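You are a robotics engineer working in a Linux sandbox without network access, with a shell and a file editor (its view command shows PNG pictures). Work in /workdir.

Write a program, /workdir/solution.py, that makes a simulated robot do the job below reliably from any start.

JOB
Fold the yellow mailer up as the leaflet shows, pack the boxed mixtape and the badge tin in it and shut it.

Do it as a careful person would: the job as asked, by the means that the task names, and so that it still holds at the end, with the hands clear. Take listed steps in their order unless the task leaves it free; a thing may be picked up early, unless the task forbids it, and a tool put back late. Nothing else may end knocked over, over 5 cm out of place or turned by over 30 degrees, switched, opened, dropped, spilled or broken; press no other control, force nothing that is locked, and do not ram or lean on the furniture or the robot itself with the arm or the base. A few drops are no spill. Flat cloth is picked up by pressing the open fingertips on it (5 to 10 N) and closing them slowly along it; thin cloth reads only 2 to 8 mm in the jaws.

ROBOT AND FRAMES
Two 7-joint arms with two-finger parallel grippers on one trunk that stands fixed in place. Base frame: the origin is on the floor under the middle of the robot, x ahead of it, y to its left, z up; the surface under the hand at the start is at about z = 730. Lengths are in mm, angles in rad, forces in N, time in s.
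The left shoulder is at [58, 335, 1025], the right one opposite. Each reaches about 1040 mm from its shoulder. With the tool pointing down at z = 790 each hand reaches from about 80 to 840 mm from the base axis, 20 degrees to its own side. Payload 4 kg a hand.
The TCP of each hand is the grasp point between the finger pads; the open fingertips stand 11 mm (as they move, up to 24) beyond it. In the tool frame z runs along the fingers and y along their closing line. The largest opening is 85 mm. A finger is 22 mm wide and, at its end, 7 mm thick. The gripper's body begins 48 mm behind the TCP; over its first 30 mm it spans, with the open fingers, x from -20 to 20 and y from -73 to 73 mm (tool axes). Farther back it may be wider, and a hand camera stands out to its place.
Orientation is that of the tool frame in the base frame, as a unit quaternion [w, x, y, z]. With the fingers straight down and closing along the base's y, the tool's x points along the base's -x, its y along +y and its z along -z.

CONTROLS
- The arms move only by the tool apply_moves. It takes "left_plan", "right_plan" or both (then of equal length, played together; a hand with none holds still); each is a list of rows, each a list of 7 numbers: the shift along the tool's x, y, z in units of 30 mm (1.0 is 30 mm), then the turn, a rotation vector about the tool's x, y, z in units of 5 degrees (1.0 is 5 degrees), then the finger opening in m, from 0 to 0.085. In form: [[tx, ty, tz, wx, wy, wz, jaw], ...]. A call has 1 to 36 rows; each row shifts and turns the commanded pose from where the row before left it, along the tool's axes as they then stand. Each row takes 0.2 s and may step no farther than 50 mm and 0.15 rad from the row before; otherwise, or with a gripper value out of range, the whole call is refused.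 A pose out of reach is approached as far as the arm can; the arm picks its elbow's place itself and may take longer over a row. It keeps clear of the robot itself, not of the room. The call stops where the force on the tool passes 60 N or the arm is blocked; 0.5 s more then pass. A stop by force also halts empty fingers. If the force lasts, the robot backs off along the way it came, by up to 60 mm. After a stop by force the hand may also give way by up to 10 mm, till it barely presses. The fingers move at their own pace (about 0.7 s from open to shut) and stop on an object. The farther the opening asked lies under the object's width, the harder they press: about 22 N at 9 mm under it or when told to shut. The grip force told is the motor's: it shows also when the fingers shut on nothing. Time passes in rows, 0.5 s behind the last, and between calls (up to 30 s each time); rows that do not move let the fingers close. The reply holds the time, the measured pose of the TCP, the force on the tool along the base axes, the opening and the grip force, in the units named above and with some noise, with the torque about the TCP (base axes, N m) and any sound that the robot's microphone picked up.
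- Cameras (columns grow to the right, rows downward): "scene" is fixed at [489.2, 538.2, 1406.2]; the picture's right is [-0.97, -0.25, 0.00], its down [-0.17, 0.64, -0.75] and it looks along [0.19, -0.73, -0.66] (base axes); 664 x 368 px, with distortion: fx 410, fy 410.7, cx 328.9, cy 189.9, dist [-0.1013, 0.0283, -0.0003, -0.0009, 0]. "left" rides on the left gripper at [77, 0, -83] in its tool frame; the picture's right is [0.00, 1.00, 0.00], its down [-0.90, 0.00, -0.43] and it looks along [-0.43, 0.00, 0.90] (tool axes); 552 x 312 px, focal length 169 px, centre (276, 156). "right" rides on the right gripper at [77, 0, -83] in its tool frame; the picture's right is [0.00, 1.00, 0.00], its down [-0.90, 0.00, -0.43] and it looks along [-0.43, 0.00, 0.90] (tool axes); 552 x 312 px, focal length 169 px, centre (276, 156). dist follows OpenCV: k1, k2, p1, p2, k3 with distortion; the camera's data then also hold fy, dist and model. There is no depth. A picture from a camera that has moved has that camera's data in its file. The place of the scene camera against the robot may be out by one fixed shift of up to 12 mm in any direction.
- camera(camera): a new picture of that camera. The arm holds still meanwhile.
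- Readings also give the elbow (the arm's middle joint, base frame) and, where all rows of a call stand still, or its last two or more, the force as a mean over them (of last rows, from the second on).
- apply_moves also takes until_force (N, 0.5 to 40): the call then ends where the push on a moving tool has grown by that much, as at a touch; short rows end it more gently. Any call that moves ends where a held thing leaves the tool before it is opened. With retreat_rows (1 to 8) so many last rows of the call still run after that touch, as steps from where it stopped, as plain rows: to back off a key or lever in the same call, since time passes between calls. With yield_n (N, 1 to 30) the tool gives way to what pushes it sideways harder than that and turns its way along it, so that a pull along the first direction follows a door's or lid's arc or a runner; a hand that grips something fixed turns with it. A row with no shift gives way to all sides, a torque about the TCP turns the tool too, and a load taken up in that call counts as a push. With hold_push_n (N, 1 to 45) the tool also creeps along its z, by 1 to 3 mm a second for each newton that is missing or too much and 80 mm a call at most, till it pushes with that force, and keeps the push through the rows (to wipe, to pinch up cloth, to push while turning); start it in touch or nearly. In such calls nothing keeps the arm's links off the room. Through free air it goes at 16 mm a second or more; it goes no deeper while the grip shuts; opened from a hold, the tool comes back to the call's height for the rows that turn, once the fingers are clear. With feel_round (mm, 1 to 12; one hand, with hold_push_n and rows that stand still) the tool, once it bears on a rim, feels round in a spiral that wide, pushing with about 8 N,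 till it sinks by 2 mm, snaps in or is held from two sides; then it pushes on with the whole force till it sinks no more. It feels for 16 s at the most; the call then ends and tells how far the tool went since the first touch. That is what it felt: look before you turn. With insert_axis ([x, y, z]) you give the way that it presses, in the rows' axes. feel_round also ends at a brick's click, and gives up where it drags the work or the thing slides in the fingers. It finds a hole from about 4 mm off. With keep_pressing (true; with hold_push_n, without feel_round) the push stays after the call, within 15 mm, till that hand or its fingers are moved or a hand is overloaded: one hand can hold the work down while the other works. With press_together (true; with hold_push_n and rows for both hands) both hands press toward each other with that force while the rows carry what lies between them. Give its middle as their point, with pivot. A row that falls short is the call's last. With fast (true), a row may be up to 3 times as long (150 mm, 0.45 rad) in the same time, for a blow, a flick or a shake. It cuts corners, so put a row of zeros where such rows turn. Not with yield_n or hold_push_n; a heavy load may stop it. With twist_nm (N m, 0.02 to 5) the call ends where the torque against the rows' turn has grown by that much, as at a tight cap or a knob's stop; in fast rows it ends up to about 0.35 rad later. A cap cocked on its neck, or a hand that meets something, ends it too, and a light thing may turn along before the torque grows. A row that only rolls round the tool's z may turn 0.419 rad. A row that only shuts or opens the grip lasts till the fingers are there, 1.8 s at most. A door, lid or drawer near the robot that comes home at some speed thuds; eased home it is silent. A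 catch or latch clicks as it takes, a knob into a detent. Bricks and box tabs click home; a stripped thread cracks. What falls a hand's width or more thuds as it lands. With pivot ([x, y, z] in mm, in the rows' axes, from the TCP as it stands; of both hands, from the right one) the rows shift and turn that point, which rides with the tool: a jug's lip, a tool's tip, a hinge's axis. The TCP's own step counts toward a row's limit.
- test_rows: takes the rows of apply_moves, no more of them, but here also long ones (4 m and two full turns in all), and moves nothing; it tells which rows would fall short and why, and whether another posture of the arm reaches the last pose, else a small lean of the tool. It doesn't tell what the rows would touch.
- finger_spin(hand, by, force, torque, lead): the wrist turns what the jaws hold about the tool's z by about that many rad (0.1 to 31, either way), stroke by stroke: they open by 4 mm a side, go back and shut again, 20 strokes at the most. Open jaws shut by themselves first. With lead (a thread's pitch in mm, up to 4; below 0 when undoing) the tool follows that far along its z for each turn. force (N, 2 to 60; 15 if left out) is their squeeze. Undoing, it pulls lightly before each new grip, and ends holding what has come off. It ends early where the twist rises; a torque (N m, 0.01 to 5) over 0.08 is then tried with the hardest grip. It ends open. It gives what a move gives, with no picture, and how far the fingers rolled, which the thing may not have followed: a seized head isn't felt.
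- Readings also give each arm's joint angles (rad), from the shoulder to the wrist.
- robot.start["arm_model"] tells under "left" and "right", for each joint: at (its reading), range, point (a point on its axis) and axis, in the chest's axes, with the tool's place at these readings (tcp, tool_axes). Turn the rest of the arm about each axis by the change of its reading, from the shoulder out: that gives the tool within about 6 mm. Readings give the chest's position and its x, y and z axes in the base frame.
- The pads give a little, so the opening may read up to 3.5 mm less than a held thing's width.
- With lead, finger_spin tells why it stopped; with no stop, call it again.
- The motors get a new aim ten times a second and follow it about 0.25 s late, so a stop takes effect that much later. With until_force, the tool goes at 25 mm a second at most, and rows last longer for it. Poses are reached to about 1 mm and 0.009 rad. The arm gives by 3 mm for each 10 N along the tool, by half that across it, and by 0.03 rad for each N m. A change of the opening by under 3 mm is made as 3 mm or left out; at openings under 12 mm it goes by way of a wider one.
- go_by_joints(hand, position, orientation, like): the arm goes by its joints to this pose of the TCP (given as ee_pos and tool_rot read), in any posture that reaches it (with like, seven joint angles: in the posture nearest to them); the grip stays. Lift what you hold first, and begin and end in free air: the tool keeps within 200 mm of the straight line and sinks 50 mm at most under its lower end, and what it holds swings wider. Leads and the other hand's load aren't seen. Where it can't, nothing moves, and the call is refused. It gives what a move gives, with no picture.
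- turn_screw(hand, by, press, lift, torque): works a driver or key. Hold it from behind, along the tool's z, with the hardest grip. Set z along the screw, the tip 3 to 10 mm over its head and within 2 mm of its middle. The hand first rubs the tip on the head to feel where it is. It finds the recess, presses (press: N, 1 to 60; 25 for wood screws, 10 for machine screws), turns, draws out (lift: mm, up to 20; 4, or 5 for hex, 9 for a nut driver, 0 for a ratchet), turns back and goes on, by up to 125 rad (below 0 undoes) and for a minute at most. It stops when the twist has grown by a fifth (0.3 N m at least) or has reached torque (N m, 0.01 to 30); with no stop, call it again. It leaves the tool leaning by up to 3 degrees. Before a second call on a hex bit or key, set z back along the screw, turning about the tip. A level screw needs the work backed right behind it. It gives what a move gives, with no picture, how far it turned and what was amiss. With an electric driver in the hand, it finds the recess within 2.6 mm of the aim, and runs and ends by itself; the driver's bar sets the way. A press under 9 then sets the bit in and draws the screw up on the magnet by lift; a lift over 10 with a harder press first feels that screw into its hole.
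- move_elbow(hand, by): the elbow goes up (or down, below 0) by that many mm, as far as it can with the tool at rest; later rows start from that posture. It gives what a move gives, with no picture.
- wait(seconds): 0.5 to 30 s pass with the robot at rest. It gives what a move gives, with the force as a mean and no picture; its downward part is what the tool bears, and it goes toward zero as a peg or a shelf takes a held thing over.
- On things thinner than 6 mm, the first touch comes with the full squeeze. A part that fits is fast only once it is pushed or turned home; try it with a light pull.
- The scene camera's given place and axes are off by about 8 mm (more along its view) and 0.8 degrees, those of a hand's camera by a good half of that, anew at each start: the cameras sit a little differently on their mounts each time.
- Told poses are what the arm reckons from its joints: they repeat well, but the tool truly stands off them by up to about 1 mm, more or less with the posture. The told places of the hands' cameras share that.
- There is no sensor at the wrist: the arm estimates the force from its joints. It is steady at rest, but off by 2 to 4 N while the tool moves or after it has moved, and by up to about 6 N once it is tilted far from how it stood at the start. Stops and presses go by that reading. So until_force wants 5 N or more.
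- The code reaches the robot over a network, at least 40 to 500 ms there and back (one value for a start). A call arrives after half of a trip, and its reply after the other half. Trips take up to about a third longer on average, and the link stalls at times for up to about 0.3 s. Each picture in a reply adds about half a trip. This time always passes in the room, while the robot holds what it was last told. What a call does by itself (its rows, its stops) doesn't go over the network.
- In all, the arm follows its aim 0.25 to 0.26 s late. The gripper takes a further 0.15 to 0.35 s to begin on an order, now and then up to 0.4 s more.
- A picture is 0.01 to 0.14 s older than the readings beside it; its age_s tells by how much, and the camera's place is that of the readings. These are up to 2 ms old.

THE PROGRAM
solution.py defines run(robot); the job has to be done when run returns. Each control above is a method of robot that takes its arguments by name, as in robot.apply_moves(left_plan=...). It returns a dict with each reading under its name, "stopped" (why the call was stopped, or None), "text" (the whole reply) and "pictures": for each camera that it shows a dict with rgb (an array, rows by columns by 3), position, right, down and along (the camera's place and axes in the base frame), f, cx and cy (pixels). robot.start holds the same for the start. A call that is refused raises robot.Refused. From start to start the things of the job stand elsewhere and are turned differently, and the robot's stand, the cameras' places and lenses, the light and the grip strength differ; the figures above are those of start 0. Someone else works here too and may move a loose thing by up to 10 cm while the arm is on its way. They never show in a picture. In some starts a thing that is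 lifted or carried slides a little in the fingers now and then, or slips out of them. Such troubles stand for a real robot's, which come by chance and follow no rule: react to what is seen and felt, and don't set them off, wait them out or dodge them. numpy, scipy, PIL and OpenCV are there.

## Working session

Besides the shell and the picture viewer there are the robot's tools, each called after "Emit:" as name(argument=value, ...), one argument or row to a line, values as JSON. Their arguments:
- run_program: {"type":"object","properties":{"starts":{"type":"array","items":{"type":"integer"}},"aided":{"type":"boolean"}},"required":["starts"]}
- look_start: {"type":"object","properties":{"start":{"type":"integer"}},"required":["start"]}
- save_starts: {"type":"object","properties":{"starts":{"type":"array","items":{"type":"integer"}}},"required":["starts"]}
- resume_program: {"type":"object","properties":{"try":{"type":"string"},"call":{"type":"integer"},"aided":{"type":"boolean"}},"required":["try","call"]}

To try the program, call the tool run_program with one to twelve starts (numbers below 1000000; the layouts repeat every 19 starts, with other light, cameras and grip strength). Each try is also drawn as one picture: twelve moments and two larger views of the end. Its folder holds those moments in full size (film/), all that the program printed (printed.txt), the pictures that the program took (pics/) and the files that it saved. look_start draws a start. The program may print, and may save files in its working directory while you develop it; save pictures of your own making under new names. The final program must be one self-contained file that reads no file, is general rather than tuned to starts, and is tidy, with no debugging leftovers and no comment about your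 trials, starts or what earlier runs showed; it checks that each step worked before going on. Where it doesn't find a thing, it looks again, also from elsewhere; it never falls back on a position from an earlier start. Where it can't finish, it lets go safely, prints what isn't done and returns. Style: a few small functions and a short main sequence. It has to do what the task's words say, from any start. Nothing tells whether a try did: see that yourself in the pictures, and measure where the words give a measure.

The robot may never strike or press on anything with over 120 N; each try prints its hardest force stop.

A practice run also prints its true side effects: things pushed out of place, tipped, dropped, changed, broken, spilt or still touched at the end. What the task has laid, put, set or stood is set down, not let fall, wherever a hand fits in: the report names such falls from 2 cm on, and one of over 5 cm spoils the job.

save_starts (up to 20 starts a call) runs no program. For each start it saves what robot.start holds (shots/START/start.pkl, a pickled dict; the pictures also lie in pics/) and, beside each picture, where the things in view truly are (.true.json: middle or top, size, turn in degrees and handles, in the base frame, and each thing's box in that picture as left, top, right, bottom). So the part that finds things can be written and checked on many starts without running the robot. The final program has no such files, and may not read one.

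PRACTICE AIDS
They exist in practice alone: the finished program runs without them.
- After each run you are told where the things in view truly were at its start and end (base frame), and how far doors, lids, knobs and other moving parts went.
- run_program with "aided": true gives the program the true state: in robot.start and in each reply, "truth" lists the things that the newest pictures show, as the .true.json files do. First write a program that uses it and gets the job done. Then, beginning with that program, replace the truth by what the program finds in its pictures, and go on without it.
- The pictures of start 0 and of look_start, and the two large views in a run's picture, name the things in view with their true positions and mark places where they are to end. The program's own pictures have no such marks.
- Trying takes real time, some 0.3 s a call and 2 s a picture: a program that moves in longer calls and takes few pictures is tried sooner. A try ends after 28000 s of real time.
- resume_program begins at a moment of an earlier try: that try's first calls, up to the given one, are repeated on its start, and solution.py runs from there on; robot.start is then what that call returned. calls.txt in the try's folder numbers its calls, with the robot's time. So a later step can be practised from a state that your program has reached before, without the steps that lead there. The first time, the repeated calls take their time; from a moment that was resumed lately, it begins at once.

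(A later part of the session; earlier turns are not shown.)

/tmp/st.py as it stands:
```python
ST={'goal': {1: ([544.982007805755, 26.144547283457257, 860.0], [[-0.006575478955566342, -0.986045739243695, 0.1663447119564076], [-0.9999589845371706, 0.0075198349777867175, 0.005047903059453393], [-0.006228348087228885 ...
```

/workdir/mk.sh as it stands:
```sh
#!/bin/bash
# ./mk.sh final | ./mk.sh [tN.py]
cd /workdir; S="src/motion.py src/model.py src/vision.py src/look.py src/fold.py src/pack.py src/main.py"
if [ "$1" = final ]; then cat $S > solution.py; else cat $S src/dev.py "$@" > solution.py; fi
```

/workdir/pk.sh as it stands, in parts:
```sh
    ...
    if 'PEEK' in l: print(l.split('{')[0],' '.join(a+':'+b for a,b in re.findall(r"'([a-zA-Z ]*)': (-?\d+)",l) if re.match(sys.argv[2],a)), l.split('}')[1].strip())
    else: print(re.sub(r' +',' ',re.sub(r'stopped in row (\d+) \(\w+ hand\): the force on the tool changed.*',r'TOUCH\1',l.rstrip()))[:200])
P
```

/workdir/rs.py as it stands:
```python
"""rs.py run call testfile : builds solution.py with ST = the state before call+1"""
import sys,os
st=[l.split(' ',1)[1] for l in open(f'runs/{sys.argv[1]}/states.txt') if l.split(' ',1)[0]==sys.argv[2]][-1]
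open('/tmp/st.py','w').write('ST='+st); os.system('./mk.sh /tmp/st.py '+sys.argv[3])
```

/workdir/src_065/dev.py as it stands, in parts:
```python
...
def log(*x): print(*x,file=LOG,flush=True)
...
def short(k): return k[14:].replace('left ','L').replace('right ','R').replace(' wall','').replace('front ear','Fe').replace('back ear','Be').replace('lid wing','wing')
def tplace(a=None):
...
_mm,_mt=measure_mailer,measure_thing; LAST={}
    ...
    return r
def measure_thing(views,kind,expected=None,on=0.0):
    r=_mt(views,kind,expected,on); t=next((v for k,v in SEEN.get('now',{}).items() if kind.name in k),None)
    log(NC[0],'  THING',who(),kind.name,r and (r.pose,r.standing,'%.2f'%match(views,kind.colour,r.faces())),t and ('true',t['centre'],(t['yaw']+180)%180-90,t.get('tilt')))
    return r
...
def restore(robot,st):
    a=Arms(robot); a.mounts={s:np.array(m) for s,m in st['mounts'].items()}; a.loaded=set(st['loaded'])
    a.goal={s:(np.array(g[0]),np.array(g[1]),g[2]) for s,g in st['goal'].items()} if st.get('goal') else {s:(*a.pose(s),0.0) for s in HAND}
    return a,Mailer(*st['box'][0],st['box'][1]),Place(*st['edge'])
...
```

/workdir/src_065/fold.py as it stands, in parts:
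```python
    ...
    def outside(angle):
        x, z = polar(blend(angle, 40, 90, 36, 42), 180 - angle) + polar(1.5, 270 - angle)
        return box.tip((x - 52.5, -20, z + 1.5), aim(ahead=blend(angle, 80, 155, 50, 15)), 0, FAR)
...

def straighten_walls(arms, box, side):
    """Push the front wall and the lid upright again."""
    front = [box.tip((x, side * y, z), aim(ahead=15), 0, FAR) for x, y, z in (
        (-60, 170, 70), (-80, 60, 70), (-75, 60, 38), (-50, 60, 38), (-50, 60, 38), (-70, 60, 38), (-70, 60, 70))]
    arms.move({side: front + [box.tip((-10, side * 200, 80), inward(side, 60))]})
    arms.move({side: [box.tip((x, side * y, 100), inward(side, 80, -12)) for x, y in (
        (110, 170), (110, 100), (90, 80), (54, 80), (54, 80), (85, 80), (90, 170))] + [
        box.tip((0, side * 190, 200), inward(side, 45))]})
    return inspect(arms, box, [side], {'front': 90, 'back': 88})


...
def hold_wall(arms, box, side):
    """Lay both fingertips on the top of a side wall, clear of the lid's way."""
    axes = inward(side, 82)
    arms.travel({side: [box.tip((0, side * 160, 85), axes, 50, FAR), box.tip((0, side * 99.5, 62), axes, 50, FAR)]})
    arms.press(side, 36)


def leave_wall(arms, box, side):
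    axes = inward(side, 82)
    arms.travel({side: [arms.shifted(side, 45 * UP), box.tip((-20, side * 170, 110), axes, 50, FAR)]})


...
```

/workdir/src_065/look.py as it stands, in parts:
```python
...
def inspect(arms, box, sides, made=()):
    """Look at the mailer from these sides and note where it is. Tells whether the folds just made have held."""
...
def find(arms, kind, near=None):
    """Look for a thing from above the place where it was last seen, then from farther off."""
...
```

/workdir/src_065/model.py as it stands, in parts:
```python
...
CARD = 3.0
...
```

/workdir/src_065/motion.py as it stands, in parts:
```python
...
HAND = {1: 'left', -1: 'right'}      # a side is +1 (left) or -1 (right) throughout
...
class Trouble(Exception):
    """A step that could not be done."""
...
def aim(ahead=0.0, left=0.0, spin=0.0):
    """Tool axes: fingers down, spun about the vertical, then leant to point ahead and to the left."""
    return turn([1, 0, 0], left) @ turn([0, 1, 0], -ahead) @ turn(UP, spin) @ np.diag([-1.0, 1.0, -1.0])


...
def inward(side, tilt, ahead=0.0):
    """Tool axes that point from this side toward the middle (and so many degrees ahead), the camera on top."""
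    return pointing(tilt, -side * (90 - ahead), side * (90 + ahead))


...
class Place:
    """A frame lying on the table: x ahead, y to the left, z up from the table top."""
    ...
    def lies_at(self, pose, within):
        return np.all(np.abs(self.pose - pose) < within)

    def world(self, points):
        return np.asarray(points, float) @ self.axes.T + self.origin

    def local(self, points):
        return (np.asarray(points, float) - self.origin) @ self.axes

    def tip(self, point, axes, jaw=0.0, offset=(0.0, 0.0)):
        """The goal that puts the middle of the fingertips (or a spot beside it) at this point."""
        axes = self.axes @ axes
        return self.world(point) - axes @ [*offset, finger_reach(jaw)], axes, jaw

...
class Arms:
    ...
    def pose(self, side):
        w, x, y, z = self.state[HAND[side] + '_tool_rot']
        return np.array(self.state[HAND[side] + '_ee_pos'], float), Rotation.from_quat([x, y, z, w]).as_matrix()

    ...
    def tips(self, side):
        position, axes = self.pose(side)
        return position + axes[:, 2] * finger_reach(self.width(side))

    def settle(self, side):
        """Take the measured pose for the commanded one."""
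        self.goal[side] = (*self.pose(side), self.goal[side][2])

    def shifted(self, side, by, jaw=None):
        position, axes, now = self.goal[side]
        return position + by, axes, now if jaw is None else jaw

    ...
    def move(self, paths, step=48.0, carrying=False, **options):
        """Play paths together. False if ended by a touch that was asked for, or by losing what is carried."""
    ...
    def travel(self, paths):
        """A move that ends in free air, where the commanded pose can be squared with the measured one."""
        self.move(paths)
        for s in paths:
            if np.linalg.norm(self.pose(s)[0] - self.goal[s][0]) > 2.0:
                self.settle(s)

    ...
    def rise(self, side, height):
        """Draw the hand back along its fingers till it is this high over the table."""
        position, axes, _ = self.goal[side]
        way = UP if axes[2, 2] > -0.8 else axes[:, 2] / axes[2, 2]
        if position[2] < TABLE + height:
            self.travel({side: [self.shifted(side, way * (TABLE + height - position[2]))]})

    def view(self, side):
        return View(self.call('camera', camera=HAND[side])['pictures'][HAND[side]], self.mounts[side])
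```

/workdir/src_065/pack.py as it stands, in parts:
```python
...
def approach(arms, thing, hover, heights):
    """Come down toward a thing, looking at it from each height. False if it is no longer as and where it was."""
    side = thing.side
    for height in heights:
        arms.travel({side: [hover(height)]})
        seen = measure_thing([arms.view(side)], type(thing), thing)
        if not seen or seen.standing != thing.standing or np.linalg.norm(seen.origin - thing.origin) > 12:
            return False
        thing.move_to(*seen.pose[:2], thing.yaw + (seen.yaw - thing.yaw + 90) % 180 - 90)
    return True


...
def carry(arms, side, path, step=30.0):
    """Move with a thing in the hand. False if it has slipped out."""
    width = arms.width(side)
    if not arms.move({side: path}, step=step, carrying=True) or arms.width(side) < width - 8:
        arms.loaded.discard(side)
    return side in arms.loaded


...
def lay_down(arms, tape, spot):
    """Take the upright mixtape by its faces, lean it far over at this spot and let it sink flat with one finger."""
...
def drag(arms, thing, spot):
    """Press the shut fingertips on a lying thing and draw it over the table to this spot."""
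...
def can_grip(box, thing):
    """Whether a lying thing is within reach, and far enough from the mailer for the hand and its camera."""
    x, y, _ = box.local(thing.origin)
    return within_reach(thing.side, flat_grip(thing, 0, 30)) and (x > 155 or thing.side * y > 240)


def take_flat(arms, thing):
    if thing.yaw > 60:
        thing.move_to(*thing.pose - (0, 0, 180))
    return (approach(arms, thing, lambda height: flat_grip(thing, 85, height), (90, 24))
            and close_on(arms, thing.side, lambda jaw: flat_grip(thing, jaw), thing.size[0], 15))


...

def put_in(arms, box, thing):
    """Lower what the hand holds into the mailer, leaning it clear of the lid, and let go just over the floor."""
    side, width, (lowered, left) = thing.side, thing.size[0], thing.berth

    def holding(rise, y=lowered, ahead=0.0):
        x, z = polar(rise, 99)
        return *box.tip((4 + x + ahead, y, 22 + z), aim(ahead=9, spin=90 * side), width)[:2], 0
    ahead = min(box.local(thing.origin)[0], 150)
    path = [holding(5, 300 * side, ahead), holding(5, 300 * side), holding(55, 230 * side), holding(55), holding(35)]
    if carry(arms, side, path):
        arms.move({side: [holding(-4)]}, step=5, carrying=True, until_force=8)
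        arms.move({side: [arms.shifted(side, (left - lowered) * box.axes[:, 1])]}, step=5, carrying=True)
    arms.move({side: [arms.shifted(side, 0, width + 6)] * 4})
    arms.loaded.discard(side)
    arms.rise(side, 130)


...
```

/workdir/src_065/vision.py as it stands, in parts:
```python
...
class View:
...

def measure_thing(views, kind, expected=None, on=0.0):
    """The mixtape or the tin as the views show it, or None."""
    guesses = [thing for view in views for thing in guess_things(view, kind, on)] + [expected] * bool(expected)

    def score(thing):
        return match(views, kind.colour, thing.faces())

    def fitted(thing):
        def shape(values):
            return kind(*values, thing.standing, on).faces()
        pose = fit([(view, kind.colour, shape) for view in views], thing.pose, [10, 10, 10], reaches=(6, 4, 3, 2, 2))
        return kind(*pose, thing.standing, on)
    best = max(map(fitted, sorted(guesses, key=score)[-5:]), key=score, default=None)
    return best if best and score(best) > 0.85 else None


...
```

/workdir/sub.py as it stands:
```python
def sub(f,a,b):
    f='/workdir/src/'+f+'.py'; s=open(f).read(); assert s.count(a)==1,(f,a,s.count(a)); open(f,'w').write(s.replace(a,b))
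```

Emit:
resume_program(
  try="runs/065_start308",
  call=132,
  aided=true,
)

```text
start 308: the program ran to its end; ended at 321 s after 30 calls; force stops 0; side effects: none; picture: runs/069_start308/film.png
truly, at the start (base frame, mm): yellow mailer middle [619.0, -1.0, 731.0], turned -93.0 degrees; boxed mixtape middle [876.0, 204.0, 764.0], turned -106.0 degrees; yellow mailer inside top [623.0, -1.0, 733.0], turned -93.0 degrees; badge tin middle [735.0, -231.0, 740.0], turned -75.0 degrees; yellow mailer left front ear middle [549.0, 125.0, 731.0], turned to -0.0 degrees (shut 90.0, open 0.0); yellow mailer left inner wall middle [627.0, 182.0, 731.0], turned to 0.0 degrees (shut 90.0, open 0.0); yellow mailer left wall top middle [626.0, 155.0, 731.0], turned to 0.0 degrees (shut 90.0, open 0.0); yellow mailer left outer wall middle [624.0, 127.0, 731.0], turned to 0.0 degrees (shut 90.0, open 0.0); yellow mailer right front ear middle [538.0, -120.0, 731.0], turned to -0.0 degrees (shut 90.0, open 0.0); yellow mailer right inner wall middle [610.0, -184.0, 731.0], turned to 0.0 degrees (shut 90.0, open 0.0); yellow mailer front wall middle [542.0, 2.0, 731.0], turned to 0.0 degrees (shut 90.0, open 0.0); yellow mailer right wall top middle [612.0, -157.0, 731.0], turned to 0.0 degrees (shut 90.0, open 0.0); yellow mailer left back ear middle [700.0, 118.0, 731.0], turned to 0.0 degrees (shut 90.0, open 0.0); yellow mailer right outer wall middle [613.0, -129.0, 731.0], turned to 0.0 degrees (shut 90.0, open 0.0); yellow mailer right back ear middle [689.0, -127.0, 731.0], turned to 0.0 degrees (shut 90.0, open 0.0); yellow mailer back wall middle [696.0, -5.0, 731.0], turned to -0.0 degrees (shut 90.0, open 0.0)
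truly, at the end (base frame, mm): yellow mailer middle [564.0, -3.0, 731.0], turned -93.0 degrees; boxed mixtape middle [564.0, 27.0, 741.0], turned -92.0 degrees; yellow mailer inside top [568.0, -3.0, 733.0], turned -93.0 degrees; badge tin middle [735.0, -231.0, 740.0], turned -75.0 degrees; yellow mailer right wall top middle [560.0, -103.0, 780.0], turned to 92.9 degrees (shut 90.0, open 0.0); yellow mailer right lid wing middle [622.0, -115.0, 832.0], turned to 1.9 degrees (shut 90.0, open 0.0); yellow mailer right outer wall middle [560.0, -106.0, 756.0], turned to 89.4 degrees (shut 90.0, open 0.0); yellow mailer right inner wall middle [560.0, -99.0, 756.0], turned to 86.3 degrees (shut 90.0, open 0.0); yellow mailer front wall middle [512.0, 0.0, 756.0], turned to 89.4 degrees (shut 90.0, open 0.0); yellow mailer lid middle [628.0, -6.0, 830.0], turned to -10.9 degrees (shut 90.0, open 0.0); yellow mailer back wall middle [617.0, -5.0, 756.0], turned to 89.3 degrees (shut 90.0, open 0.0); yellow mailer tuck flap middle [642.0, -7.0, 901.0], turned to 0.3 degrees (shut 90.0, open 0.0); yellow mailer left wall top middle [569.0, 97.0, 780.0], turned to 92.0 degrees (shut 90.0, open 0.0); yellow mailer left lid wing middle [633.0, 104.0, 831.0], turned to -1.0 degrees (shut 90.0, open 0.0); yellow mailer left outer wall middle [569.0, 101.0, 756.0], turned to 89.4 degrees (shut 90.0, open 0.0); yellow mailer left inner wall middle [569.0, 94.0, 756.0], turned to 87.2 degrees (shut 90.0, open 0.0)
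truly, parts that move: yellow mailer left front ear turns from 90 (shut) to 0 (open) degrees: -0 at the start, -0 to 89.4 on the way, 89.4 at the end; yellow mailer left inner wall turns from 90 (shut) to 0 (open) degrees: 0 at the start, 0 to 87.2 on the way, 87.2 at the end; yellow mailer left wall top turns from 90 (shut) to 0 (open) degrees: 0 at the start, 0 to 92.3 on the way, 92 at the end; yellow mailer left outer wall turns from 90 (shut) to 0 (open) degrees: 0 at the start, 0 to 89.4 on the way, 89.4 at the end; yellow mailer right front ear turns from 90 (shut) to 0 (open) degrees: -0 at the start, -0 to 90.1 on the way, 90.1 at the end; yellow mailer right inner wall turns from 90 (shut) to 0 (open) degrees: 0 at the start, 0 to 86.3 on the way, 86.3 at the end; yellow mailer front wall turns from 90 (shut) to 0 (open) degrees: 0 at the start, 0 to 89.8 on the way, 89.4 at the end; yellow mailer right wall top turns from 90 (shut) to 0 (open) degrees: 0 at the start, 0 to 94.1 on the way, 92.9 at the end
```

```bash
cd /workdir && cat runs/069_start308/log.txt | sed -e 's/np.float64//' -e 's/stopped in row/TOUCH/' | cut -c1-200 | tail -24
```

```text
8 300s run<_run_code l z113 w67.7 F[1 0 0] r z62 w50.5 F[ 0 -3 37]  
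9   THING run<_run_code mixtape (array([571.4,  25.7,  -2.3]), False, '1.00') ('true', [570.0, 27.0, 741.0], -2.0, 180)
seen 8.373900112442815 29.658956025546185 -0.010018886192161514
10    TP dragged tips [-19.8  27.3 112.7] ('thing', array([ 5.7, 30.1, 11. ]), (-0.10315708042552885), 180) [563.3  -2.9  -1.9] {'front': 90, 'Lwing': -1, 'lid': 0, 'Rwing': 2, 'tuck flap': 0}
11 302s run<_run_code l z46 w73.3 F[-2  2  3] r z62 w50.5 F[ 1 -3 36]  
12    TP above tips [ 1.2 28.4 45.7] ('thing', array([ 5.6, 30.2, 11. ]), (-0.004783344450915994), 180) [563.4  -3.   -2. ] {'back': 85, 'front': 90, 'Lwing': -1, 'lid': -11, 'Rwing': 2}
13 304s run<_run_code l z26 w73.6 F[-5  2  8] r z62 w50.5 F[ 1 -2 36]  
14    TP 22 tips [ 1.6 27.2 25.7] ('thing', array([ 5.6, 30.2, 11. ]), (-0.004783344450915994), 180) [563.4  -3.   -2. ] {'back': 85, 'front': 90, 'Lwing': -1, 'lid': -18, 'Rwing': 2}
15 305s run<_run_code l z21 w74.2 F[-6  2 12] r z62 w50.5 F[ 1 -2 36]  
16    TP 14 tips [ 2.1 27.1 20.7] ('thing', array([ 5.2, 30.2, 11. ]), (0.07951490728947208), 180) [563.7  -3.   -2.1] {'back': 85, 'front': 90, 'Lwing': -1, 'lid': -24, 'Rwing': 2, 'tuck flap': 0}
17 306s run<_run_code l z18 w73.9 F[-6  2 13] r z62 w50.5 F[ 1 -2 36]  
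18    TP 10 tips [ 2.6 27.  17.6] ('thing', array([ 5.2, 30.2, 11. ]), (0.07951490728947208), 180) [563.7  -3.   -2.1] {'back': 85, 'front': 90, 'Lwing': -1, 'lid': -28, 'Rwing': 2, 'tuck flap': 0}
19 309s run<_run_code l z16 w69.3 F[-5  2 15] r z62 w50.5 F[ 1 -2 36]  
20    TP shut tips [ 2.4 27.  15.9] ('thing', array([ 2.2, 30.1, 11. ]), (0.07951490728947208), 180) [563.7  -3.   -2.1] {'back': 85, 'front': 90, 'Lwing': -1, 'lid': -23, 'Rwing': 2, 'tuck flap': 0}
21 311s run<_run_code l z19 w69.3 F[-4  1 -1] r z62 w50.5 F[ 1 -2 36]  
22    TP lifted tips [-0.7 27.6 18.9] ('thing', array([-0.8, 31. , 15. ]), (-0.9204850927105279), 178) [563.7  -3.   -2.1] {'back': 85, 'front': 90, 'Lwing': -1, 'lid': -18, 'Rwing': 2, 'tuck flap': 0
23 312s run<_run_code l z17 w69.3 F[-4  1  2] r z62 w50.5 F[ 1 -2 36] TOUCH 2 (left hand): the force on the tool changed by as much as was asked; the commanded pose now lies on the row's line, as far 
24    TP down tips [-0.5 27.2 17.5] ('thing', array([-0.1, 30. , 13. ]), (0.17599871901988884), 179) [564.   -3.   -2.2] {'back': 85, 'front': 90, 'Lwing': -1, 'lid': -17, 'Rwing': 2, 'tuck flap': 0}
25 315s run<_run_code l z18 w71.9 F[-1  1 -1] r z62 w50.5 F[ 1 -2 36]  
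26 317s run<_run_code l z115 w75.2 F[0 0 0] r z62 w50.5 F[ 1 -2 35]  
27 319s inspect<run l z205 w0.0 F[0 0 0] r z62 w50.5 F[ 3 -2 36]  
28   BOX inspect<run [562.8  -3.1  -2.7] moved [ 1.   0.5 -0.4] m0.899 err [-1.6 -0.3 -0.1]  {'lid': -11}
29    TP end tips [-163.1  157.8  205.2] ('thing', array([-1.7, 29.8, 11. ]), (0.593410781243914), 180) [564.4  -2.8  -2.6] {'back': 89, 'front': 89, 'lid': -11, 'Rwing': 2, 'tuck flap': 0}
30 321s leave_wall<run l z206 w0.0 F[0 0 0] r z102 w50.5 F[ 2 -1 -2]  
```

```bash
cd /workdir && python - <<'EOF'
from sub import sub
s=open('src/pack.py').read()
i=s.index('def put_in(')
s=s[:i]+'''def over_tray(box, thing, x, y, z, lean, jaw=0.0):
    """The goal that holds a lying thing at this point of the mailer, the hand leaning away from the lid."""
    return *box.tip((x, y, z), aim(ahead=lean, spin=90 * thing.side), thing.size[0])[:2], jaw


def lower(arms, side, goal):
    """Lower what the hand holds toward the goal till it touches. False if that is too early, or it has slipped out."""
    width = arms.width(side)
    arms.move({side: [goal]}, step=5, carrying=True, until_force=8)
    return arms.width(side) > width - 8 and arms.pose(side)[0][2] < goal[0][2] + 12


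def release(arms, thing):
    arms.move({thing.side: [arms.shifted(thing.side, 0, thing.size[0] + 6)] * 4})
    arms.loaded.discard(thing.side)
    arms.rise(thing.side, 130)


def put_in(arms, box, thing):
    """Carry the held thing over the side wall and set it down in the mailer, or beside it if it will not go in."""
    side, (lowered, left) = thing.side, thing.berth
    path = [over_tray(box, thing, *way) for way in (
        (min(box.local(thing.origin)[0], 150), 300 * side, 27, 9), (3, 300 * side, 27, 9), (-13, 230 * side, 79, 13),
        (-13, lowered, 79, 13), (-3.5, lowered, 70, 9), (-1.5, lowered, 57, 9))]
    set_down = carry(arms, side, path) and lower(arms, side, over_tray(box, thing, 4.5, lowered, 18, 9))
    if set_down:
        carry(arms, side, [arms.shifted(side, (left - lowered) * box.axes[:, 1])], step=5)
    elif arms.width(side) > thing.size[0] - 8 and carry(arms, side, path[:0:-1]):
        lower(arms, side, over_tray(box, thing, 3, 300 * side, 14, 9))
    release(arms, thing)
    return set_down


def nudge(arms, box, thing, y):
    """Press the shut fingertips on a thing that lies askew in the mailer or leans on its wall, and draw it to y."""
    side, (at_x, at_y, _), axes = thing.side, box.local(thing.origin), aim(ahead=13, spin=90 * thing.side)
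    arms.travel({side: [box.tip((at_x - 16, at_y, z), axes) for z in (130, 130, 130)] + [box.tip((at_x, at_y, 70), axes)]})
    if not arms.move({side: [box.tip((at_x, at_y, 10), axes)]}, step=5, until_force=5):
        way = box.axes @ (4 - at_x, y - at_y, 0)
        down = [float(v) for v in -arms.goal[side][1][2]]
        arms.move({side: [arms.shifted(side, 0)] * 2 + [arms.shifted(side, way)] * 3}, step=4, hold_push_n=6, insert_axis=down)
        arms.settle(side)
    arms.rise(side, 130)


def set_down_again(arms, box, thing):
    """Take up a thing that has slipped into the mailer and set it down. The hand bends the lid back for it."""
    side, width = thing.side, thing.size[0]

    def around(z, lean, x=None, jaw=width + 6):
        at_x, at_y, _ = box.local(thing.origin)
        return over_tray(box, thing, at_x if x is None else x, at_y, z, lean, jaw)
    if not approach(arms, thing, lambda z: around(z, 9, -0.1 * z), (110, 75)):
        return False
    arms.move({side: [around(65, 6, 3), around(45, 2, 3), around(32, 2)]}, step=10)
    arms.move({side: [around(10, 2)]}, step=5, until_force=15)
    arms.move({side: [arms.shifted(side, 0, 0)] * 5})
    arms.loaded.add(side)
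    set_down = abs(arms.width(side) - width) < 5 and carry(arms, side, [around(22, 2, jaw=0)], step=5) and lower(
        arms, side, over_tray(box, thing, 4, thing.berth[1], 12, 2))
    release(arms, thing)
    arms.travel({side: [box.tip((-20, side * 190, 180), inward(side, 45))]})
    push_lid(arms, box, side, 43)
    return set_down


def seat(arms, box, kind, set_down):
    """See to it that the thing lies at its berth in the mailer, and has been set down. False if it is outside."""
    side, seated = kind.side, False
    for _ in range(7):
        inspect(arms, box, [side])
        berth = kind(*box.world((4, kind.berth[1], 0))[:2], box.yaw, on=CARD)
        arms.travel({side: [over_tray(box, kind, -25, 110 * side, 170, 13, 85)]})
        views = [arms.view(side)]
        flat = measure_thing(views, kind, berth, CARD)
        thing = flat or measure_thing(views, kind, on=20, least=0.5)
        if not thing or np.any(np.abs(box.local(thing.origin)[:2]) > (70, 175)):
            return False
        seated = flat and not flat.standing and flat.lies_at(berth.pose, (6, 5, 12))
        if seated and set_down:
            break
        if seated:
            set_down = set_down_again(arms, box, flat)
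        else:
            nudge(arms, box, thing, kind.berth[1] if inside(box, thing) else 250 * side)
    return seated


def inside(box, thing):
    return np.all(np.abs(box.local(thing.origin)[:2]) < (52, 100))


def pack(arms, box, thing, spot):
    """One hand holds the tray while the other sets the thing in it."""
    side, kind = thing.side, type(thing)
    hold_wall(arms, box, -side)
    inspect(arms, box, [side])
    for _ in range(8):
        thing = find(arms, kind, thing)
        if inside(box, thing):
            break
        if thing.standing:
            lay_down(arms, thing, spot)
        elif not can_grip(box, thing):
            drag(arms, thing, spot)
        elif take_flat(arms, thing) and seat(arms, box, kind, put_in(arms, box, thing)):
            leave_wall(arms, box, -side)
            inspect(arms, box, HAND)
            return
    raise Trouble(f'could not pack the {kind.name}')
'''
open('src/pack.py','w').write(s)
sub('pack',"seen = measure_thing([arms.view(side)], type(thing), thing)","seen = measure_thing([arms.view(side)], type(thing), thing, thing.on)")
sub('vision',"def measure_thing(views, kind, expected=None, on=0.0):\n    \"\"\"The mixtape or the tin as the views show it, or None.\"\"\"","def measure_thing(views, kind, expected=None, on=0.0, least=0.85):\n    \"\"\"The mixtape or the tin as the views show it, or None.\"\"\"")
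sub('vision',"score(best) > 0.85 else None","score(best) > least else None")
sub('fold','''def straighten_walls(arms, box, side):''','''def push_lid(arms, box, side, to):
    """Come behind the standing lid and push it toward the robot."""
    arms.move({side: [box.tip((x, side * y, 100), inward(side, 80, -12)) for x, y in (
        (110, 170), (110, 100), (90, 80), (to, 80), (to, 80), (85, 80), (90, 170))] + [
        box.tip((0, side * 190, 200), inward(side, 45))]})


def straighten_walls(arms, box, side):''')
sub('fold','''    arms.move({side: [box.tip((x, side * y, 100), inward(side, 80, -12)) for x, y in (
        (110, 170), (110, 100), (90, 80), (54, 80), (54, 80), (85, 80), (90, 170))] + [
        box.tip((0, side * 190, 200), inward(side, 45))]})
    return inspect''','''    push_lid(arms, box, side, 54)
    return inspect''')
sub('dev',"def measure_thing(views,kind,expected=None,on=0.0):\n    r=_mt(views,kind,expected,on);","def measure_thing(views,kind,expected=None,on=0.0,least=0.85):\n    r=_mt(views,kind,expected,on,least);")
EOF
cat > t21.py <<'EOF'

def tp(a,box,tag,s=1):
    a.view(s); T=SEEN['now']; t=next((v for k,v in T.items() if ('mixtape' if s>0 else 'tin') in k),None)
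    b=tplace() if 'yellow mailer' in T else box
    log(NC[0],'   TP',tag,t and ('thing',b.local(t['centre']),round(t['yaw']+90-b.yaw),t.get('tilt')),b.pose,{short(k):round(v['now']) for k,v in sorted(T.items()) if 'now' in v and short(k) in('lid','back','front','Lwing','Rwing','tuck flap')})
def run(robot):
    arms,box,edge=restore(robot,ST)
    try:
        print(seat(arms,box,Mixtape,False))
    except Trouble as t: print('TROUBLE',t)
    inspect(arms,box,[1]); tp(arms,box,'end')
    leave_wall(arms,box,-1)
EOF
python rs.py 065_start308 132 t21.py
```

```text
(no output)
```

Emit:
resume_program(
  try="runs/065_start308",
  call=132,
  aided=true,
)

```text
start 308: the program ran to its end; ended at 360 s after 43 calls; force stops 0; side effects: order tape was dropped, not set down; boxed mixtape was let fall 5 cm into its place; picture: runs/070_start308/film.png
truly, at the start (base frame, mm): yellow mailer middle [619.0, -1.0, 731.0], turned -93.0 degrees; boxed mixtape middle [876.0, 204.0, 764.0], turned -106.0 degrees; yellow mailer inside top [623.0, -1.0, 733.0], turned -93.0 degrees; badge tin middle [735.0, -231.0, 740.0], turned -75.0 degrees; yellow mailer left front ear middle [549.0, 125.0, 731.0], turned to -0.0 degrees (shut 90.0, open 0.0); yellow mailer left inner wall middle [627.0, 182.0, 731.0], turned to 0.0 degrees (shut 90.0, open 0.0); yellow mailer left wall top middle [626.0, 155.0, 731.0], turned to 0.0 degrees (shut 90.0, open 0.0); yellow mailer left outer wall middle [624.0, 127.0, 731.0], turned to 0.0 degrees (shut 90.0, open 0.0); yellow mailer right front ear middle [538.0, -120.0, 731.0], turned to -0.0 degrees (shut 90.0, open 0.0); yellow mailer right inner wall middle [610.0, -184.0, 731.0], turned to 0.0 degrees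 (shut 90.0, open 0.0); yellow mailer front wall middle [542.0, 2.0, 731.0], turned to 0.0 degrees (shut 90.0, open 0.0); yellow mailer right wall top middle [612.0, -157.0, 731.0], turned to 0.0 degrees (shut 90.0, open 0.0); yellow mailer left back ear middle [700.0, 118.0, 731.0], turned to 0.0 degrees (shut 90.0, open 0.0); yellow mailer right outer wall middle [613.0, -129.0, 731.0], turned to 0.0 degrees (shut 90.0, open 0.0); yellow mailer right back ear middle [689.0, -127.0, 731.0], turned to 0.0 degrees (shut 90.0, open 0.0); yellow mailer back wall middle [696.0, -5.0, 731.0], turned to -0.0 degrees (shut 90.0, open 0.0)
truly, at the end (base frame, mm): yellow mailer middle [570.0, -3.0, 732.0], turned -96.0 degrees; boxed mixtape middle [589.0, 23.0, 742.0], turned -96.0 degrees; yellow mailer inside top [574.0, -4.0, 733.0], turned -96.0 degrees; badge tin middle [735.0, -231.0, 740.0], turned -75.0 degrees; yellow mailer right wall top middle [560.0, -103.0, 780.0], turned to 95.1 degrees (shut 90.0, open 0.0); yellow mailer right lid wing middle [621.0, -119.0, 832.0], turned to 1.5 degrees (shut 90.0, open 0.0); yellow mailer right outer wall middle [559.0, -106.0, 756.0], turned to 89.4 degrees (shut 90.0, open 0.0); yellow mailer right inner wall middle [560.0, -99.0, 756.0], turned to 84.0 degrees (shut 90.0, open 0.0); yellow mailer front wall middle [517.0, 2.0, 756.0], turned to 89.4 degrees (shut 90.0, open 0.0); yellow mailer lid middle [633.0, -10.0, 830.0], turned to -10.5 degrees (shut 90.0, open 0.0); yellow mailer back wall middle [622.0, -9.0, 756.0], turned to 89.3 degrees (shut 90.0, open 0.0); yellow mailer tuck flap middle [646.0, -11.0, 901.0], turned to 0.0 degrees (shut 90.0, open 0.0); yellow mailer left wall top middle [580.0, 96.0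, 780.0], turned to 91.2 degrees (shut 90.0, open 0.0); yellow mailer left outer wall middle [580.0, 100.0, 756.0], turned to 89.4 degrees (shut 90.0, open 0.0); yellow mailer left lid wing middle [643.0, 99.0, 832.0], turned to 1.6 degrees (shut 90.0, open 0.0); yellow mailer left inner wall middle [580.0, 93.0, 756.0], turned to 88.0 degrees (shut 90.0, open 0.0)
truly, parts that move: yellow mailer left front ear turns from 90 (shut) to 0 (open) degrees: -0 at the start, -0 to 89.4 on the way, 89.4 at the end; yellow mailer left inner wall turns from 90 (shut) to 0 (open) degrees: 0 at the start, 0 to 88 on the way, 88 at the end; yellow mailer left wall top turns from 90 (shut) to 0 (open) degrees: 0 at the start, 0 to 92.3 on the way, 91.2 at the end; yellow mailer left outer wall turns from 90 (shut) to 0 (open) degrees: 0 at the start, 0 to 89.4 on the way, 89.4 at the end; yellow mailer right front ear turns from 90 (shut) to 0 (open) degrees: -0 at the start, -0 to -0 on the way, -0 at the end; yellow mailer right inner wall turns from 90 (shut) to 0 (open) degrees: 0 at the start, 0 to 86.3 on the way, 84 at the end; yellow mailer front wall turns from 90 (shut) to 0 (open) degrees: 0 at the start, 0 to 89.8 on the way, 89.4 at the end; yellow mailer right wall top turns from 90 (shut) to 0 (open) degrees: 0 at the start, 0 to 95.1 on the way, 95.1 at the end
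TROUBLE left hand out of reach, approached as far as the arm can: row 5 (row 5: joint 4 at its end (1 is at the shoulder); short by 5.0 mm and 0.017 rad)
```

```bash
cd /workdir && cat > l2.sh <<'EOF'
#!/bin/bash
cat runs/$1*/log.txt | sed -e 's/np.float64//g' -e 's/stopped in row \([0-9]*\) ([a-z]* hand): the force on the tool changed.*/TOUCH r\1/' -e 's/<[a-z_]*//' -e 's/  */ /g' -e 's/array//' | cut -c1-170
EOF
chmod +x l2.sh; ./l2.sh 070; cat runs/070*/printed.txt
```

```text
1 289s inspect l z205 w0.0 F[1 1 0] r z62 w50.5 F[ 0 -4 37] 
2 BOX inspect [561.8 -3.6 -2.3] moved [ 3.4 -1.9 -2.1] m0.975 err [-1.6 -0.6 -0.3] {'back': 90, 'front': 90, 'LBe': 89, 'Linner': 87, 'Louter': 89, 'Lwall top': 92, 'Rinn
3 292s seat l z175 w85.1 F[0 1 1] r z62 w50.8 F[ 1 -4 37] 
4 THING seat mixtape (([570.1, 34.5, -1.7]), False, '0.99') ('true', [571.0, 35.0, 741.0], -2.0, 180)
5 294s nudge l z69 w0.0 F[1 2 1] r z62 w50.5 F[ 0 -4 37] 
6 297s nudge l z20 w0.0 F[0 1 1] r z62 w50.5 F[ 0 -4 37] TOUCH r12
7 300s nudge l z20 w0.0 F[2 3 5] r z62 w50.5 F[ 0 -4 36] 
8 301s nudge l z103 w0.0 F[0 2 0] r z62 w50.5 F[ 0 -4 36] 
9 303s inspect l z205 w0.0 F[0 2 0] r z62 w50.5 F[ 1 -4 36] 
10 BOX inspect [561.9 -3.2 -2.1] moved [0.1 0.4 0.2] m0.972 err [-1.5 -0.2 -0.1] 
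11 305s seat l z176 w85.1 F[0 2 2] r z62 w50.5 F[ 2 -4 36] 
12 THING seat mixtape (([567.6, 24. , -2.7]), False, '0.99') ('true', [568.0, 26.0, 741.0], -3.0, 180)
13 308s approach l z112 w75.2 F[1 1 1] r z62 w50.5 F[ 1 -3 36] 
14 THING approach mixtape (([568.3, 24. , -4.4]), False, '1.00') ('true', [568.0, 26.0, 741.0], -3.0, 180)
15 309s approach l z77 w75.2 F[-2 1 0] r z62 w50.5 F[ 1 -3 36] 
16 THING approach mixtape (([569.5, 25.4, -2.5]), False, '1.00') ('true', [568.0, 26.0, 741.0], -3.0, 180)
17 312s set_down_again l z37 w75.2 F[-4 2 8] r z62 w50.5 F[ 1 -3 36] 
18 314s set_down_again l z21 w75.2 F[-10 1 14] r z62 w50.5 F[ 1 -3 36] 
19 316s set_down_again l z18 w42.2 F[-6 1 7] r z62 w50.5 F[ 3 -2 36] stopped in row 3 (left hand): the held thing left the tool; the commanded pose is now the measured on
20 317s set_down_again l z18 w34.3 F[-20 5 32] r z62 w50.5 F[ 3 -1 35] 
21 321s release l z29 w73.3 F[ 6 -1 -1] r z62 w51.2 F[ 1 -1 34] 
22 323s release l z113 w75.6 F[1 1 1] r z62 w50.8 F[ 0 -1 35] 
23 325s set_down_again l z181 w0.0 F[ 0 1 -1] r z62 w50.8 F[ 0 -1 35] 
24 330s push_lid l z200 w0.0 F[0 2 0] r z62 w51.2 F[ 1 -1 36] 
25 332s inspect l z206 w0.0 F[0 1 0] r z62 w51.2 F[ 1 -1 36] 
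26 BOX inspect [563.8 -2.9 -3.5] moved [ 1.9 0.2 -1.4] m0.802 err [-1.4 -0.9 -0.2] {'lid': 8}
27 334s seat l z176 w85.1 F[0 1 0] r z62 w51.2 F[ 1 0 34] 
28 THING seat mixtape (([575.1, 24.1, -3.2]), False, '1.00') ('true', [576.0, 25.0, 741.0], -4.0, 180)
29 337s approach l z114 w75.2 F[1 0 0] r z62 w50.8 F[ 1 -1 34] 
30 THING approach mixtape (([577.3, 23.9, -4.1]), False, '1.00') ('true', [576.0, 25.0, 741.0], -4.0, 180)
31 338s approach l z77 w74.9 F[-1 2 1] r z62 w50.8 F[ 1 -1 35] 
32 THING approach mixtape (([577.3, 23.2, -3.8]), False, '1.00') ('true', [576.0, 25.0, 741.0], -4.0, 180)
33 341s set_down_again l z39 w75.2 F[-9 3 12] r z62 w50.8 F[ 2 1 34] 
34 342s set_down_again l z19 w75.2 F[-10 0 14] r z62 w50.5 F[ 3 3 35] 
35 345s set_down_again l z18 w49.2 F[-8 2 21] r z62 w50.2 F[ 3 2 35] 
36 348s release l z24 w73.9 F[-4 2 0] r z62 w50.5 F[ 2 0 35] 
37 350s release l z114 w74.9 F[1 1 0] r z62 w50.5 F[ 3 1 35] 
38 352s set_down_again l z179 w0.0 F[0 1 1] r z62 w50.5 F[ 2 -1 36] 
39 354s push_lid l z100 w0.0 F[-2 2 0] r z62 w50.5 F[ 2 0 36] [('left hand out of reach, approached as far as the arm can', 'row 5 (row 5: joint 4 at its end (1 is at the
40 358s inspect l z206 w0.0 F[-1 1 0] r z62 w50.5 F[ 3 0 37] 
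41 BOX inspect [568.5 -4. -5.6] moved [ 4.7 -1. -2.1] m0.905 err [-1.5 -1. -0.1] {'lid': -10}
42 TP end ('thing', ([16.3, 28.7, 12. ]), 0, 180) [570. -3. -5.6] {'back': 89, 'front': 89, 'lid': -10, 'Rwing': 2, 'tuck flap': 0}
43 360s leave_wall l z206 w0.0 F[-1 2 0] r z100 w50.5 F[ 2 1 -1] 
TROUBLE left hand out of reach, approached as far as the arm can: row 5 (row 5: joint 4 at its end (1 is at the shoulder); short by 5.0 mm and 0.017 rad)
```

```bash
cd /workdir && cp src_065/fold.py src/fold.py && python - <<'EOF'
from sub import sub
s=open('src/pack.py').read()
i=s.index('def set_down_again('); j=s.index('def seat(')
s=s[:i]+'''def set_down_again(arms, box, thing):
    """Take up a thing that has slipped into the mailer and set it down, then right the lid that the hand bent back."""
    side, width = thing.side, thing.size[0]

    def around(z, lean, x=None, jaw=width + 5):
        at_x, at_y, _ = box.local(thing.origin)
        return over_tray(box, thing, at_x if x is None else x, at_y, z, lean, jaw)
    if not approach(arms, thing, lambda z: around(z, 9, -0.1 * z), (110, 75)):
        return False
    arms.move({side: [around(65, 6, 3), around(45, 2, 3), around(32, 2)]}, step=10)
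    arms.move({side: [around(3, 2)]}, step=5, until_force=20)
    arms.move({side: [arms.shifted(side, 0, width - 10)] * 5})
    arms.loaded.add(side)
    set_down = (abs(arms.width(side) - width) < 4 and carry(arms, side, [around(24, 2, jaw=0)], step=5)
                and lower(arms, side, over_tray(box, thing, 2, thing.berth[1], 12, 2)))
    release(arms, thing)
    arms.travel({side: [box.tip((x, 0, z), inward(side, 0), 70) for x, z in (
        (-20, 220), (66, 220), (66, 145), (0, 145), (0, 145), (54, 145), (54, 220))]})
    return set_down


'''+s[j:]
open('src/pack.py','w').write(s)
sub('pack',"way = box.axes @ (4 - at_x, y - at_y, 0)","way = box.axes @ (1 - at_x, y - at_y, 0)")
sub('pack',"berth = kind(*box.world((4, kind.berth[1], 0))[:2], box.yaw, on=CARD)","berth = kind(*box.world((2, kind.berth[1], 0))[:2], box.yaw, on=CARD)")
sub('pack',"flat.lies_at(berth.pose, (6, 5, 12))","flat.lies_at(berth.pose, (8 if set_down else 4, 5, 12))")
EOF
python rs.py 065_start308 132 t21.py
```

```text
(no output)
```

Emit:
resume_program(
  try="runs/065_start308",
  call=132,
  aided=true,
)

```text
start 308: the program ran to its end; ended at 336 s after 32 calls; force stops 0; side effects: none; picture: runs/071_start308/film.png
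truly, at the start (base frame, mm): yellow mailer middle [619.0, -1.0, 731.0], turned -93.0 degrees; boxed mixtape middle [876.0, 204.0, 764.0], turned -106.0 degrees; yellow mailer inside top [623.0, -1.0, 733.0], turned -93.0 degrees; badge tin middle [735.0, -231.0, 740.0], turned -75.0 degrees; yellow mailer left front ear middle [549.0, 125.0, 731.0], turned to -0.0 degrees (shut 90.0, open 0.0); yellow mailer left inner wall middle [627.0, 182.0, 731.0], turned to 0.0 degrees (shut 90.0, open 0.0); yellow mailer left wall top middle [626.0, 155.0, 731.0], turned to 0.0 degrees (shut 90.0, open 0.0); yellow mailer left outer wall middle [624.0, 127.0, 731.0], turned to 0.0 degrees (shut 90.0, open 0.0); yellow mailer right front ear middle [538.0, -120.0, 731.0], turned to -0.0 degrees (shut 90.0, open 0.0); yellow mailer right inner wall middle [610.0, -184.0, 731.0], turned to 0.0 degrees (shut 90.0, open 0.0); yellow mailer front wall middle [542.0, 2.0, 731.0], turned to 0.0 degrees (shut 90.0, open 0.0); yellow mailer right wall top middle [612.0, -157.0, 731.0], turned to 0.0 degrees (shut 90.0, open 0.0); yellow mailer left back ear middle [700.0, 118.0, 731.0], turned to 0.0 degrees (shut 90.0, open 0.0); yellow mailer right outer wall middle [613.0, -129.0, 731.0], turned to 0.0 degrees (shut 90.0, open 0.0); yellow mailer right back ear middle [689.0, -127.0, 731.0], turned to 0.0 degrees (shut 90.0, open 0.0); yellow mailer back wall middle [696.0, -5.0, 731.0], turned to -0.0 degrees (shut 90.0, open 0.0)
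truly, at the end (base frame, mm): yellow mailer middle [564.0, -3.0, 731.0], turned -92.0 degrees; boxed mixtape middle [564.0, 28.0, 741.0], turned -92.0 degrees; yellow mailer inside top [568.0, -3.0, 733.0], turned -92.0 degrees; badge tin middle [735.0, -231.0, 740.0], turned -75.0 degrees; yellow mailer right wall top middle [560.0, -103.0, 780.0], turned to 92.8 degrees (shut 90.0, open 0.0); yellow mailer right lid wing middle [608.0, -114.0, 833.0], turned to 1.9 degrees (shut 90.0, open 0.0); yellow mailer right outer wall middle [560.0, -106.0, 756.0], turned to 89.4 degrees (shut 90.0, open 0.0); yellow mailer right inner wall middle [560.0, -99.0, 756.0], turned to 86.4 degrees (shut 90.0, open 0.0); yellow mailer lid middle [614.0, -5.0, 831.0], turned to 1.8 degrees (shut 90.0, open 0.0); yellow mailer front wall middle [511.0, 0.0, 756.0], turned to 89.4 degrees (shut 90.0, open 0.0); yellow mailer tuck flap middle [610.0, -5.0, 903.0], turned to 1.2 degrees (shut 90.0, open 0.0); yellow mailer back wall middle [616.0, -5.0, 756.0], turned to 90.6 degrees (shut 90.0, open 0.0); yellow mailer left wall top middle [568.0, 98.0, 780.0], turned to 91.6 degrees (shut 90.0, open 0.0); yellow mailer left lid wing middle [618.0, 105.0, 833.0], turned to -1.0 degrees (shut 90.0, open 0.0); yellow mailer left outer wall middle [568.0, 101.0, 756.0], turned to 89.4 degrees (shut 90.0, open 0.0); yellow mailer left inner wall middle [568.0, 94.0, 756.0], turned to 87.5 degrees (shut 90.0, open 0.0)
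truly, parts that move: yellow mailer left front ear turns from 90 (shut) to 0 (open) degrees: -0 at the start, -0 to 89.4 on the way, 89.4 at the end; yellow mailer left inner wall turns from 90 (shut) to 0 (open) degrees: 0 at the start, 0 to 87.5 on the way, 87.5 at the end; yellow mailer left wall top turns from 90 (shut) to 0 (open) degrees: 0 at the start, 0 to 92.3 on the way, 91.6 at the end; yellow mailer left outer wall turns from 90 (shut) to 0 (open) degrees: 0 at the start, 0 to 89.4 on the way, 89.4 at the end; yellow mailer right front ear turns from 90 (shut) to 0 (open) degrees: -0 at the start, -0 to -0 on the way, -0 at the end; yellow mailer right inner wall turns from 90 (shut) to 0 (open) degrees: 0 at the start, 0 to 86.4 on the way, 86.4 at the end; yellow mailer front wall turns from 90 (shut) to 0 (open) degrees: 0 at the start, 0 to 90 on the way, 89.4 at the end; yellow mailer right wall top turns from 90 (shut) to 0 (open) degrees: 0 at the start, 0 to 94.1 on the way, 92.8 at the end
True
```

```bash
cd /workdir && ./l2.sh 071; cat runs/071*/printed.txt
```

```text
1 289s inspect l z205 w0.0 F[1 1 0] r z62 w50.5 F[ 0 -4 37] 
2 BOX inspect [561.8 -3.6 -2.3] moved [ 3.4 -1.9 -2.1] m0.975 err [-1.6 -0.6 -0.3] {'back': 90, 'front': 90, 'LBe': 89, 'Linner': 87, 'Louter': 89, 'Lwall top': 92, 'Rinn
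3 292s seat l z175 w85.1 F[0 1 1] r z62 w50.8 F[-1 -4 37] 
4 THING seat mixtape (([570.1, 32.6, -2.1]), False, '0.99') ('true', [571.0, 35.0, 741.0], -2.0, 180)
5 294s nudge l z70 w0.0 F[1 2 1] r z62 w50.5 F[ 0 -4 37] 
6 298s nudge l z20 w0.0 F[0 0 2] r z62 w50.5 F[ 0 -4 37] TOUCH r12
7 300s nudge l z21 w0.0 F[1 1 6] r z62 w50.5 F[ 0 -4 37] 
8 301s nudge l z104 w0.0 F[0 2 0] r z62 w50.5 F[ 0 -4 37] 
9 303s inspect l z205 w0.0 F[1 1 0] r z62 w50.5 F[ 0 -5 37] 
10 BOX inspect [561.8 -3.5 -2.2] moved [-0.1 0.1 0.1] m0.972 err [-1.6 -0.5 -0.2] 
11 306s seat l z175 w85.1 F[0 1 1] r z62 w50.5 F[ 0 -4 37] 
12 THING seat mixtape (([564.9, 22.9, -2.5]), False, '0.99') ('true', [566.0, 25.0, 741.0], -2.0, 180)
13 308s approach l z112 w73.9 F[0 0 1] r z62 w50.5 F[ 0 -4 37] 
14 THING approach mixtape (([566.3, 22.9, -4.2]), False, '1.00') ('true', [566.0, 25.0, 741.0], -2.0, 180)
15 310s approach l z77 w73.9 F[0 0 1] r z62 w50.5 F[ 0 -4 37] 
16 THING approach mixtape (([567.5, 24.1, -2.4]), False, '1.00') ('true', [566.0, 25.0, 741.0], -2.0, 180)
17 312s set_down_again l z36 w73.9 F[-4 1 6] r z62 w50.5 F[ 0 -4 36] 
18 314s set_down_again l z16 w74.9 F[-7 2 20] r z62 w50.5 F[ 1 -3 36] 
19 316s set_down_again l z14 w69.3 F[-6 1 17] r z62 w50.5 F[ 1 -3 36] 
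20 318s set_down_again l z22 w69.3 F[-2 1 -2] r z62 w50.5 F[ 1 -3 36] 
21 320s lower l z17 w69.3 F[-3 1 1] r z62 w50.5 F[ 0 -3 36] TOUCH r3
22 322s release l z17 w72.3 F[-2 1 0] r z62 w50.5 F[ 1 -3 36] 
23 324s release l z116 w75.2 F[1 1 0] r z62 w50.5 F[ 2 -2 37] 
24 327s set_down_again l z220 w70.3 F[1 1 0] r z62 w50.5 F[ 2 -2 36] 
25 330s inspect l z205 w0.0 F[0 1 0] r z62 w50.5 F[ 1 -3 35] 
26 BOX inspect [562.9 -2.8 -2.7] moved [ 1.2 0.7 -0.4] m0.909 err [-0.9 -0.2 -0.4] 
27 332s seat l z175 w85.1 F[0 0 2] r z62 w50.5 F[ 1 -2 34] 
28 THING seat mixtape (([564.1, 27.6, -3.5]), False, '0.99') ('true', [564.0, 28.0, 741.0], -2.0, 180)
29 334s inspect l z205 w0.0 F[0 2 0] r z62 w50.5 F[ 1 -3 35] 
30 BOX inspect [561.8 -2.6 -2.6] moved [-1.1 0.2 0.1] m0.911 err [-2. -0. -0.3] 
31 TP end ('thing', ([-1. , 30.6, 11. ]), 0, 180) [563.8 -2.6 -2.3] {'back': 91, 'front': 89, 'lid': 2, 'Rwing': 2, 'tuck flap': 1}
32 336s leave_wall l z205 w0.0 F[0 2 0] r z101 w50.5 F[ 1 -1 -1] 
True
```

```bash
cd /workdir && python - <<'EOF'
from sub import sub
sub('model',"berth = 28, 28      # along the mailer's y: where it is lowered, and where it is left","berth = 27, 27, 4      # along the mailer's y: where it is lowered, where it is left, and how far off it may lie")
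sub('model',"berth = -61, -53","berth = -61, -53, 8")
sub('pack',"side, (lowered, left) = thing.side, thing.berth","side, (lowered, left, _) = thing.side, thing.berth")
sub('pack',"(8 if set_down else 4, 5, 12))","(9 if set_down else 4, kind.berth[2], 12))")
EOF
cat > t22.py <<'EOF'

def tp(a,box,tag,s=1):
    a.view(s); T=SEEN['now']; t=next((v for k,v in T.items() if ('mixtape' if s>0 else 'tin') in k),None)
    b=tplace() if 'yellow mailer' in T else box
    log(NC[0],'   TP',tag,t and ('thing',b.local(t['centre']),round(t['yaw']+90-b.yaw),t.get('tilt')),b.pose,{short(k):round(v['now']) for k,v in sorted(T.items()) if 'now' in v and short(k) in('lid','back','front','Lwing','Rwing','tuck flap')})
_carry=carry; ONCE=[1]
def carry(arms,side,path,step=30.0):
    if len(path)==6 and ONCE and DROP:
        ONCE.pop(); a,b=path[2],path[3]; k=(230-DROP)/np.linalg.norm(b[0]-a[0])
        mid=(a[0]+k*(b[0]-a[0]),a[1],0); end=(mid[0]+(b[0]-a[0])*0.25,a[1],85)
        arms.move({side:path[:3]+[mid,end,end,end]},step=step); arms.move({side:[arms.shifted(side,0,0)]*4}); arms.loaded.discard(side); return False
    return _carry(arms,side,path,step)
def run(robot):
    arms,box,edge=restore(robot,ST); s=KIND.side
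    thing=KIND(*arms.tips(s)[:2],0)
    try:
        if not seat(arms,box,KIND,put_in(arms,box,thing)):
            log('OUTSIDE'); leave_wall(arms,box,-s); pack(arms,box,thing,Place(edge.origin[0]+185,380*s))
        else: leave_wall(arms,box,-s)
    except Trouble as t: print('TROUBLE',t)
    inspect(arms,box,[s]); tp(arms,box,'end',s)
EOF
cat > dr.sh <<'EOF'
#!/bin/bash
# dr.sh run call kind drop
(cat t22.py; echo "KIND=$3; DROP=$4") > t23.py; python rs.py $1 $2 t23.py
EOF
chmod +x dr.sh; ./dr.sh 065_start220 133 Mixtape 115
```

```text
(no output)
```

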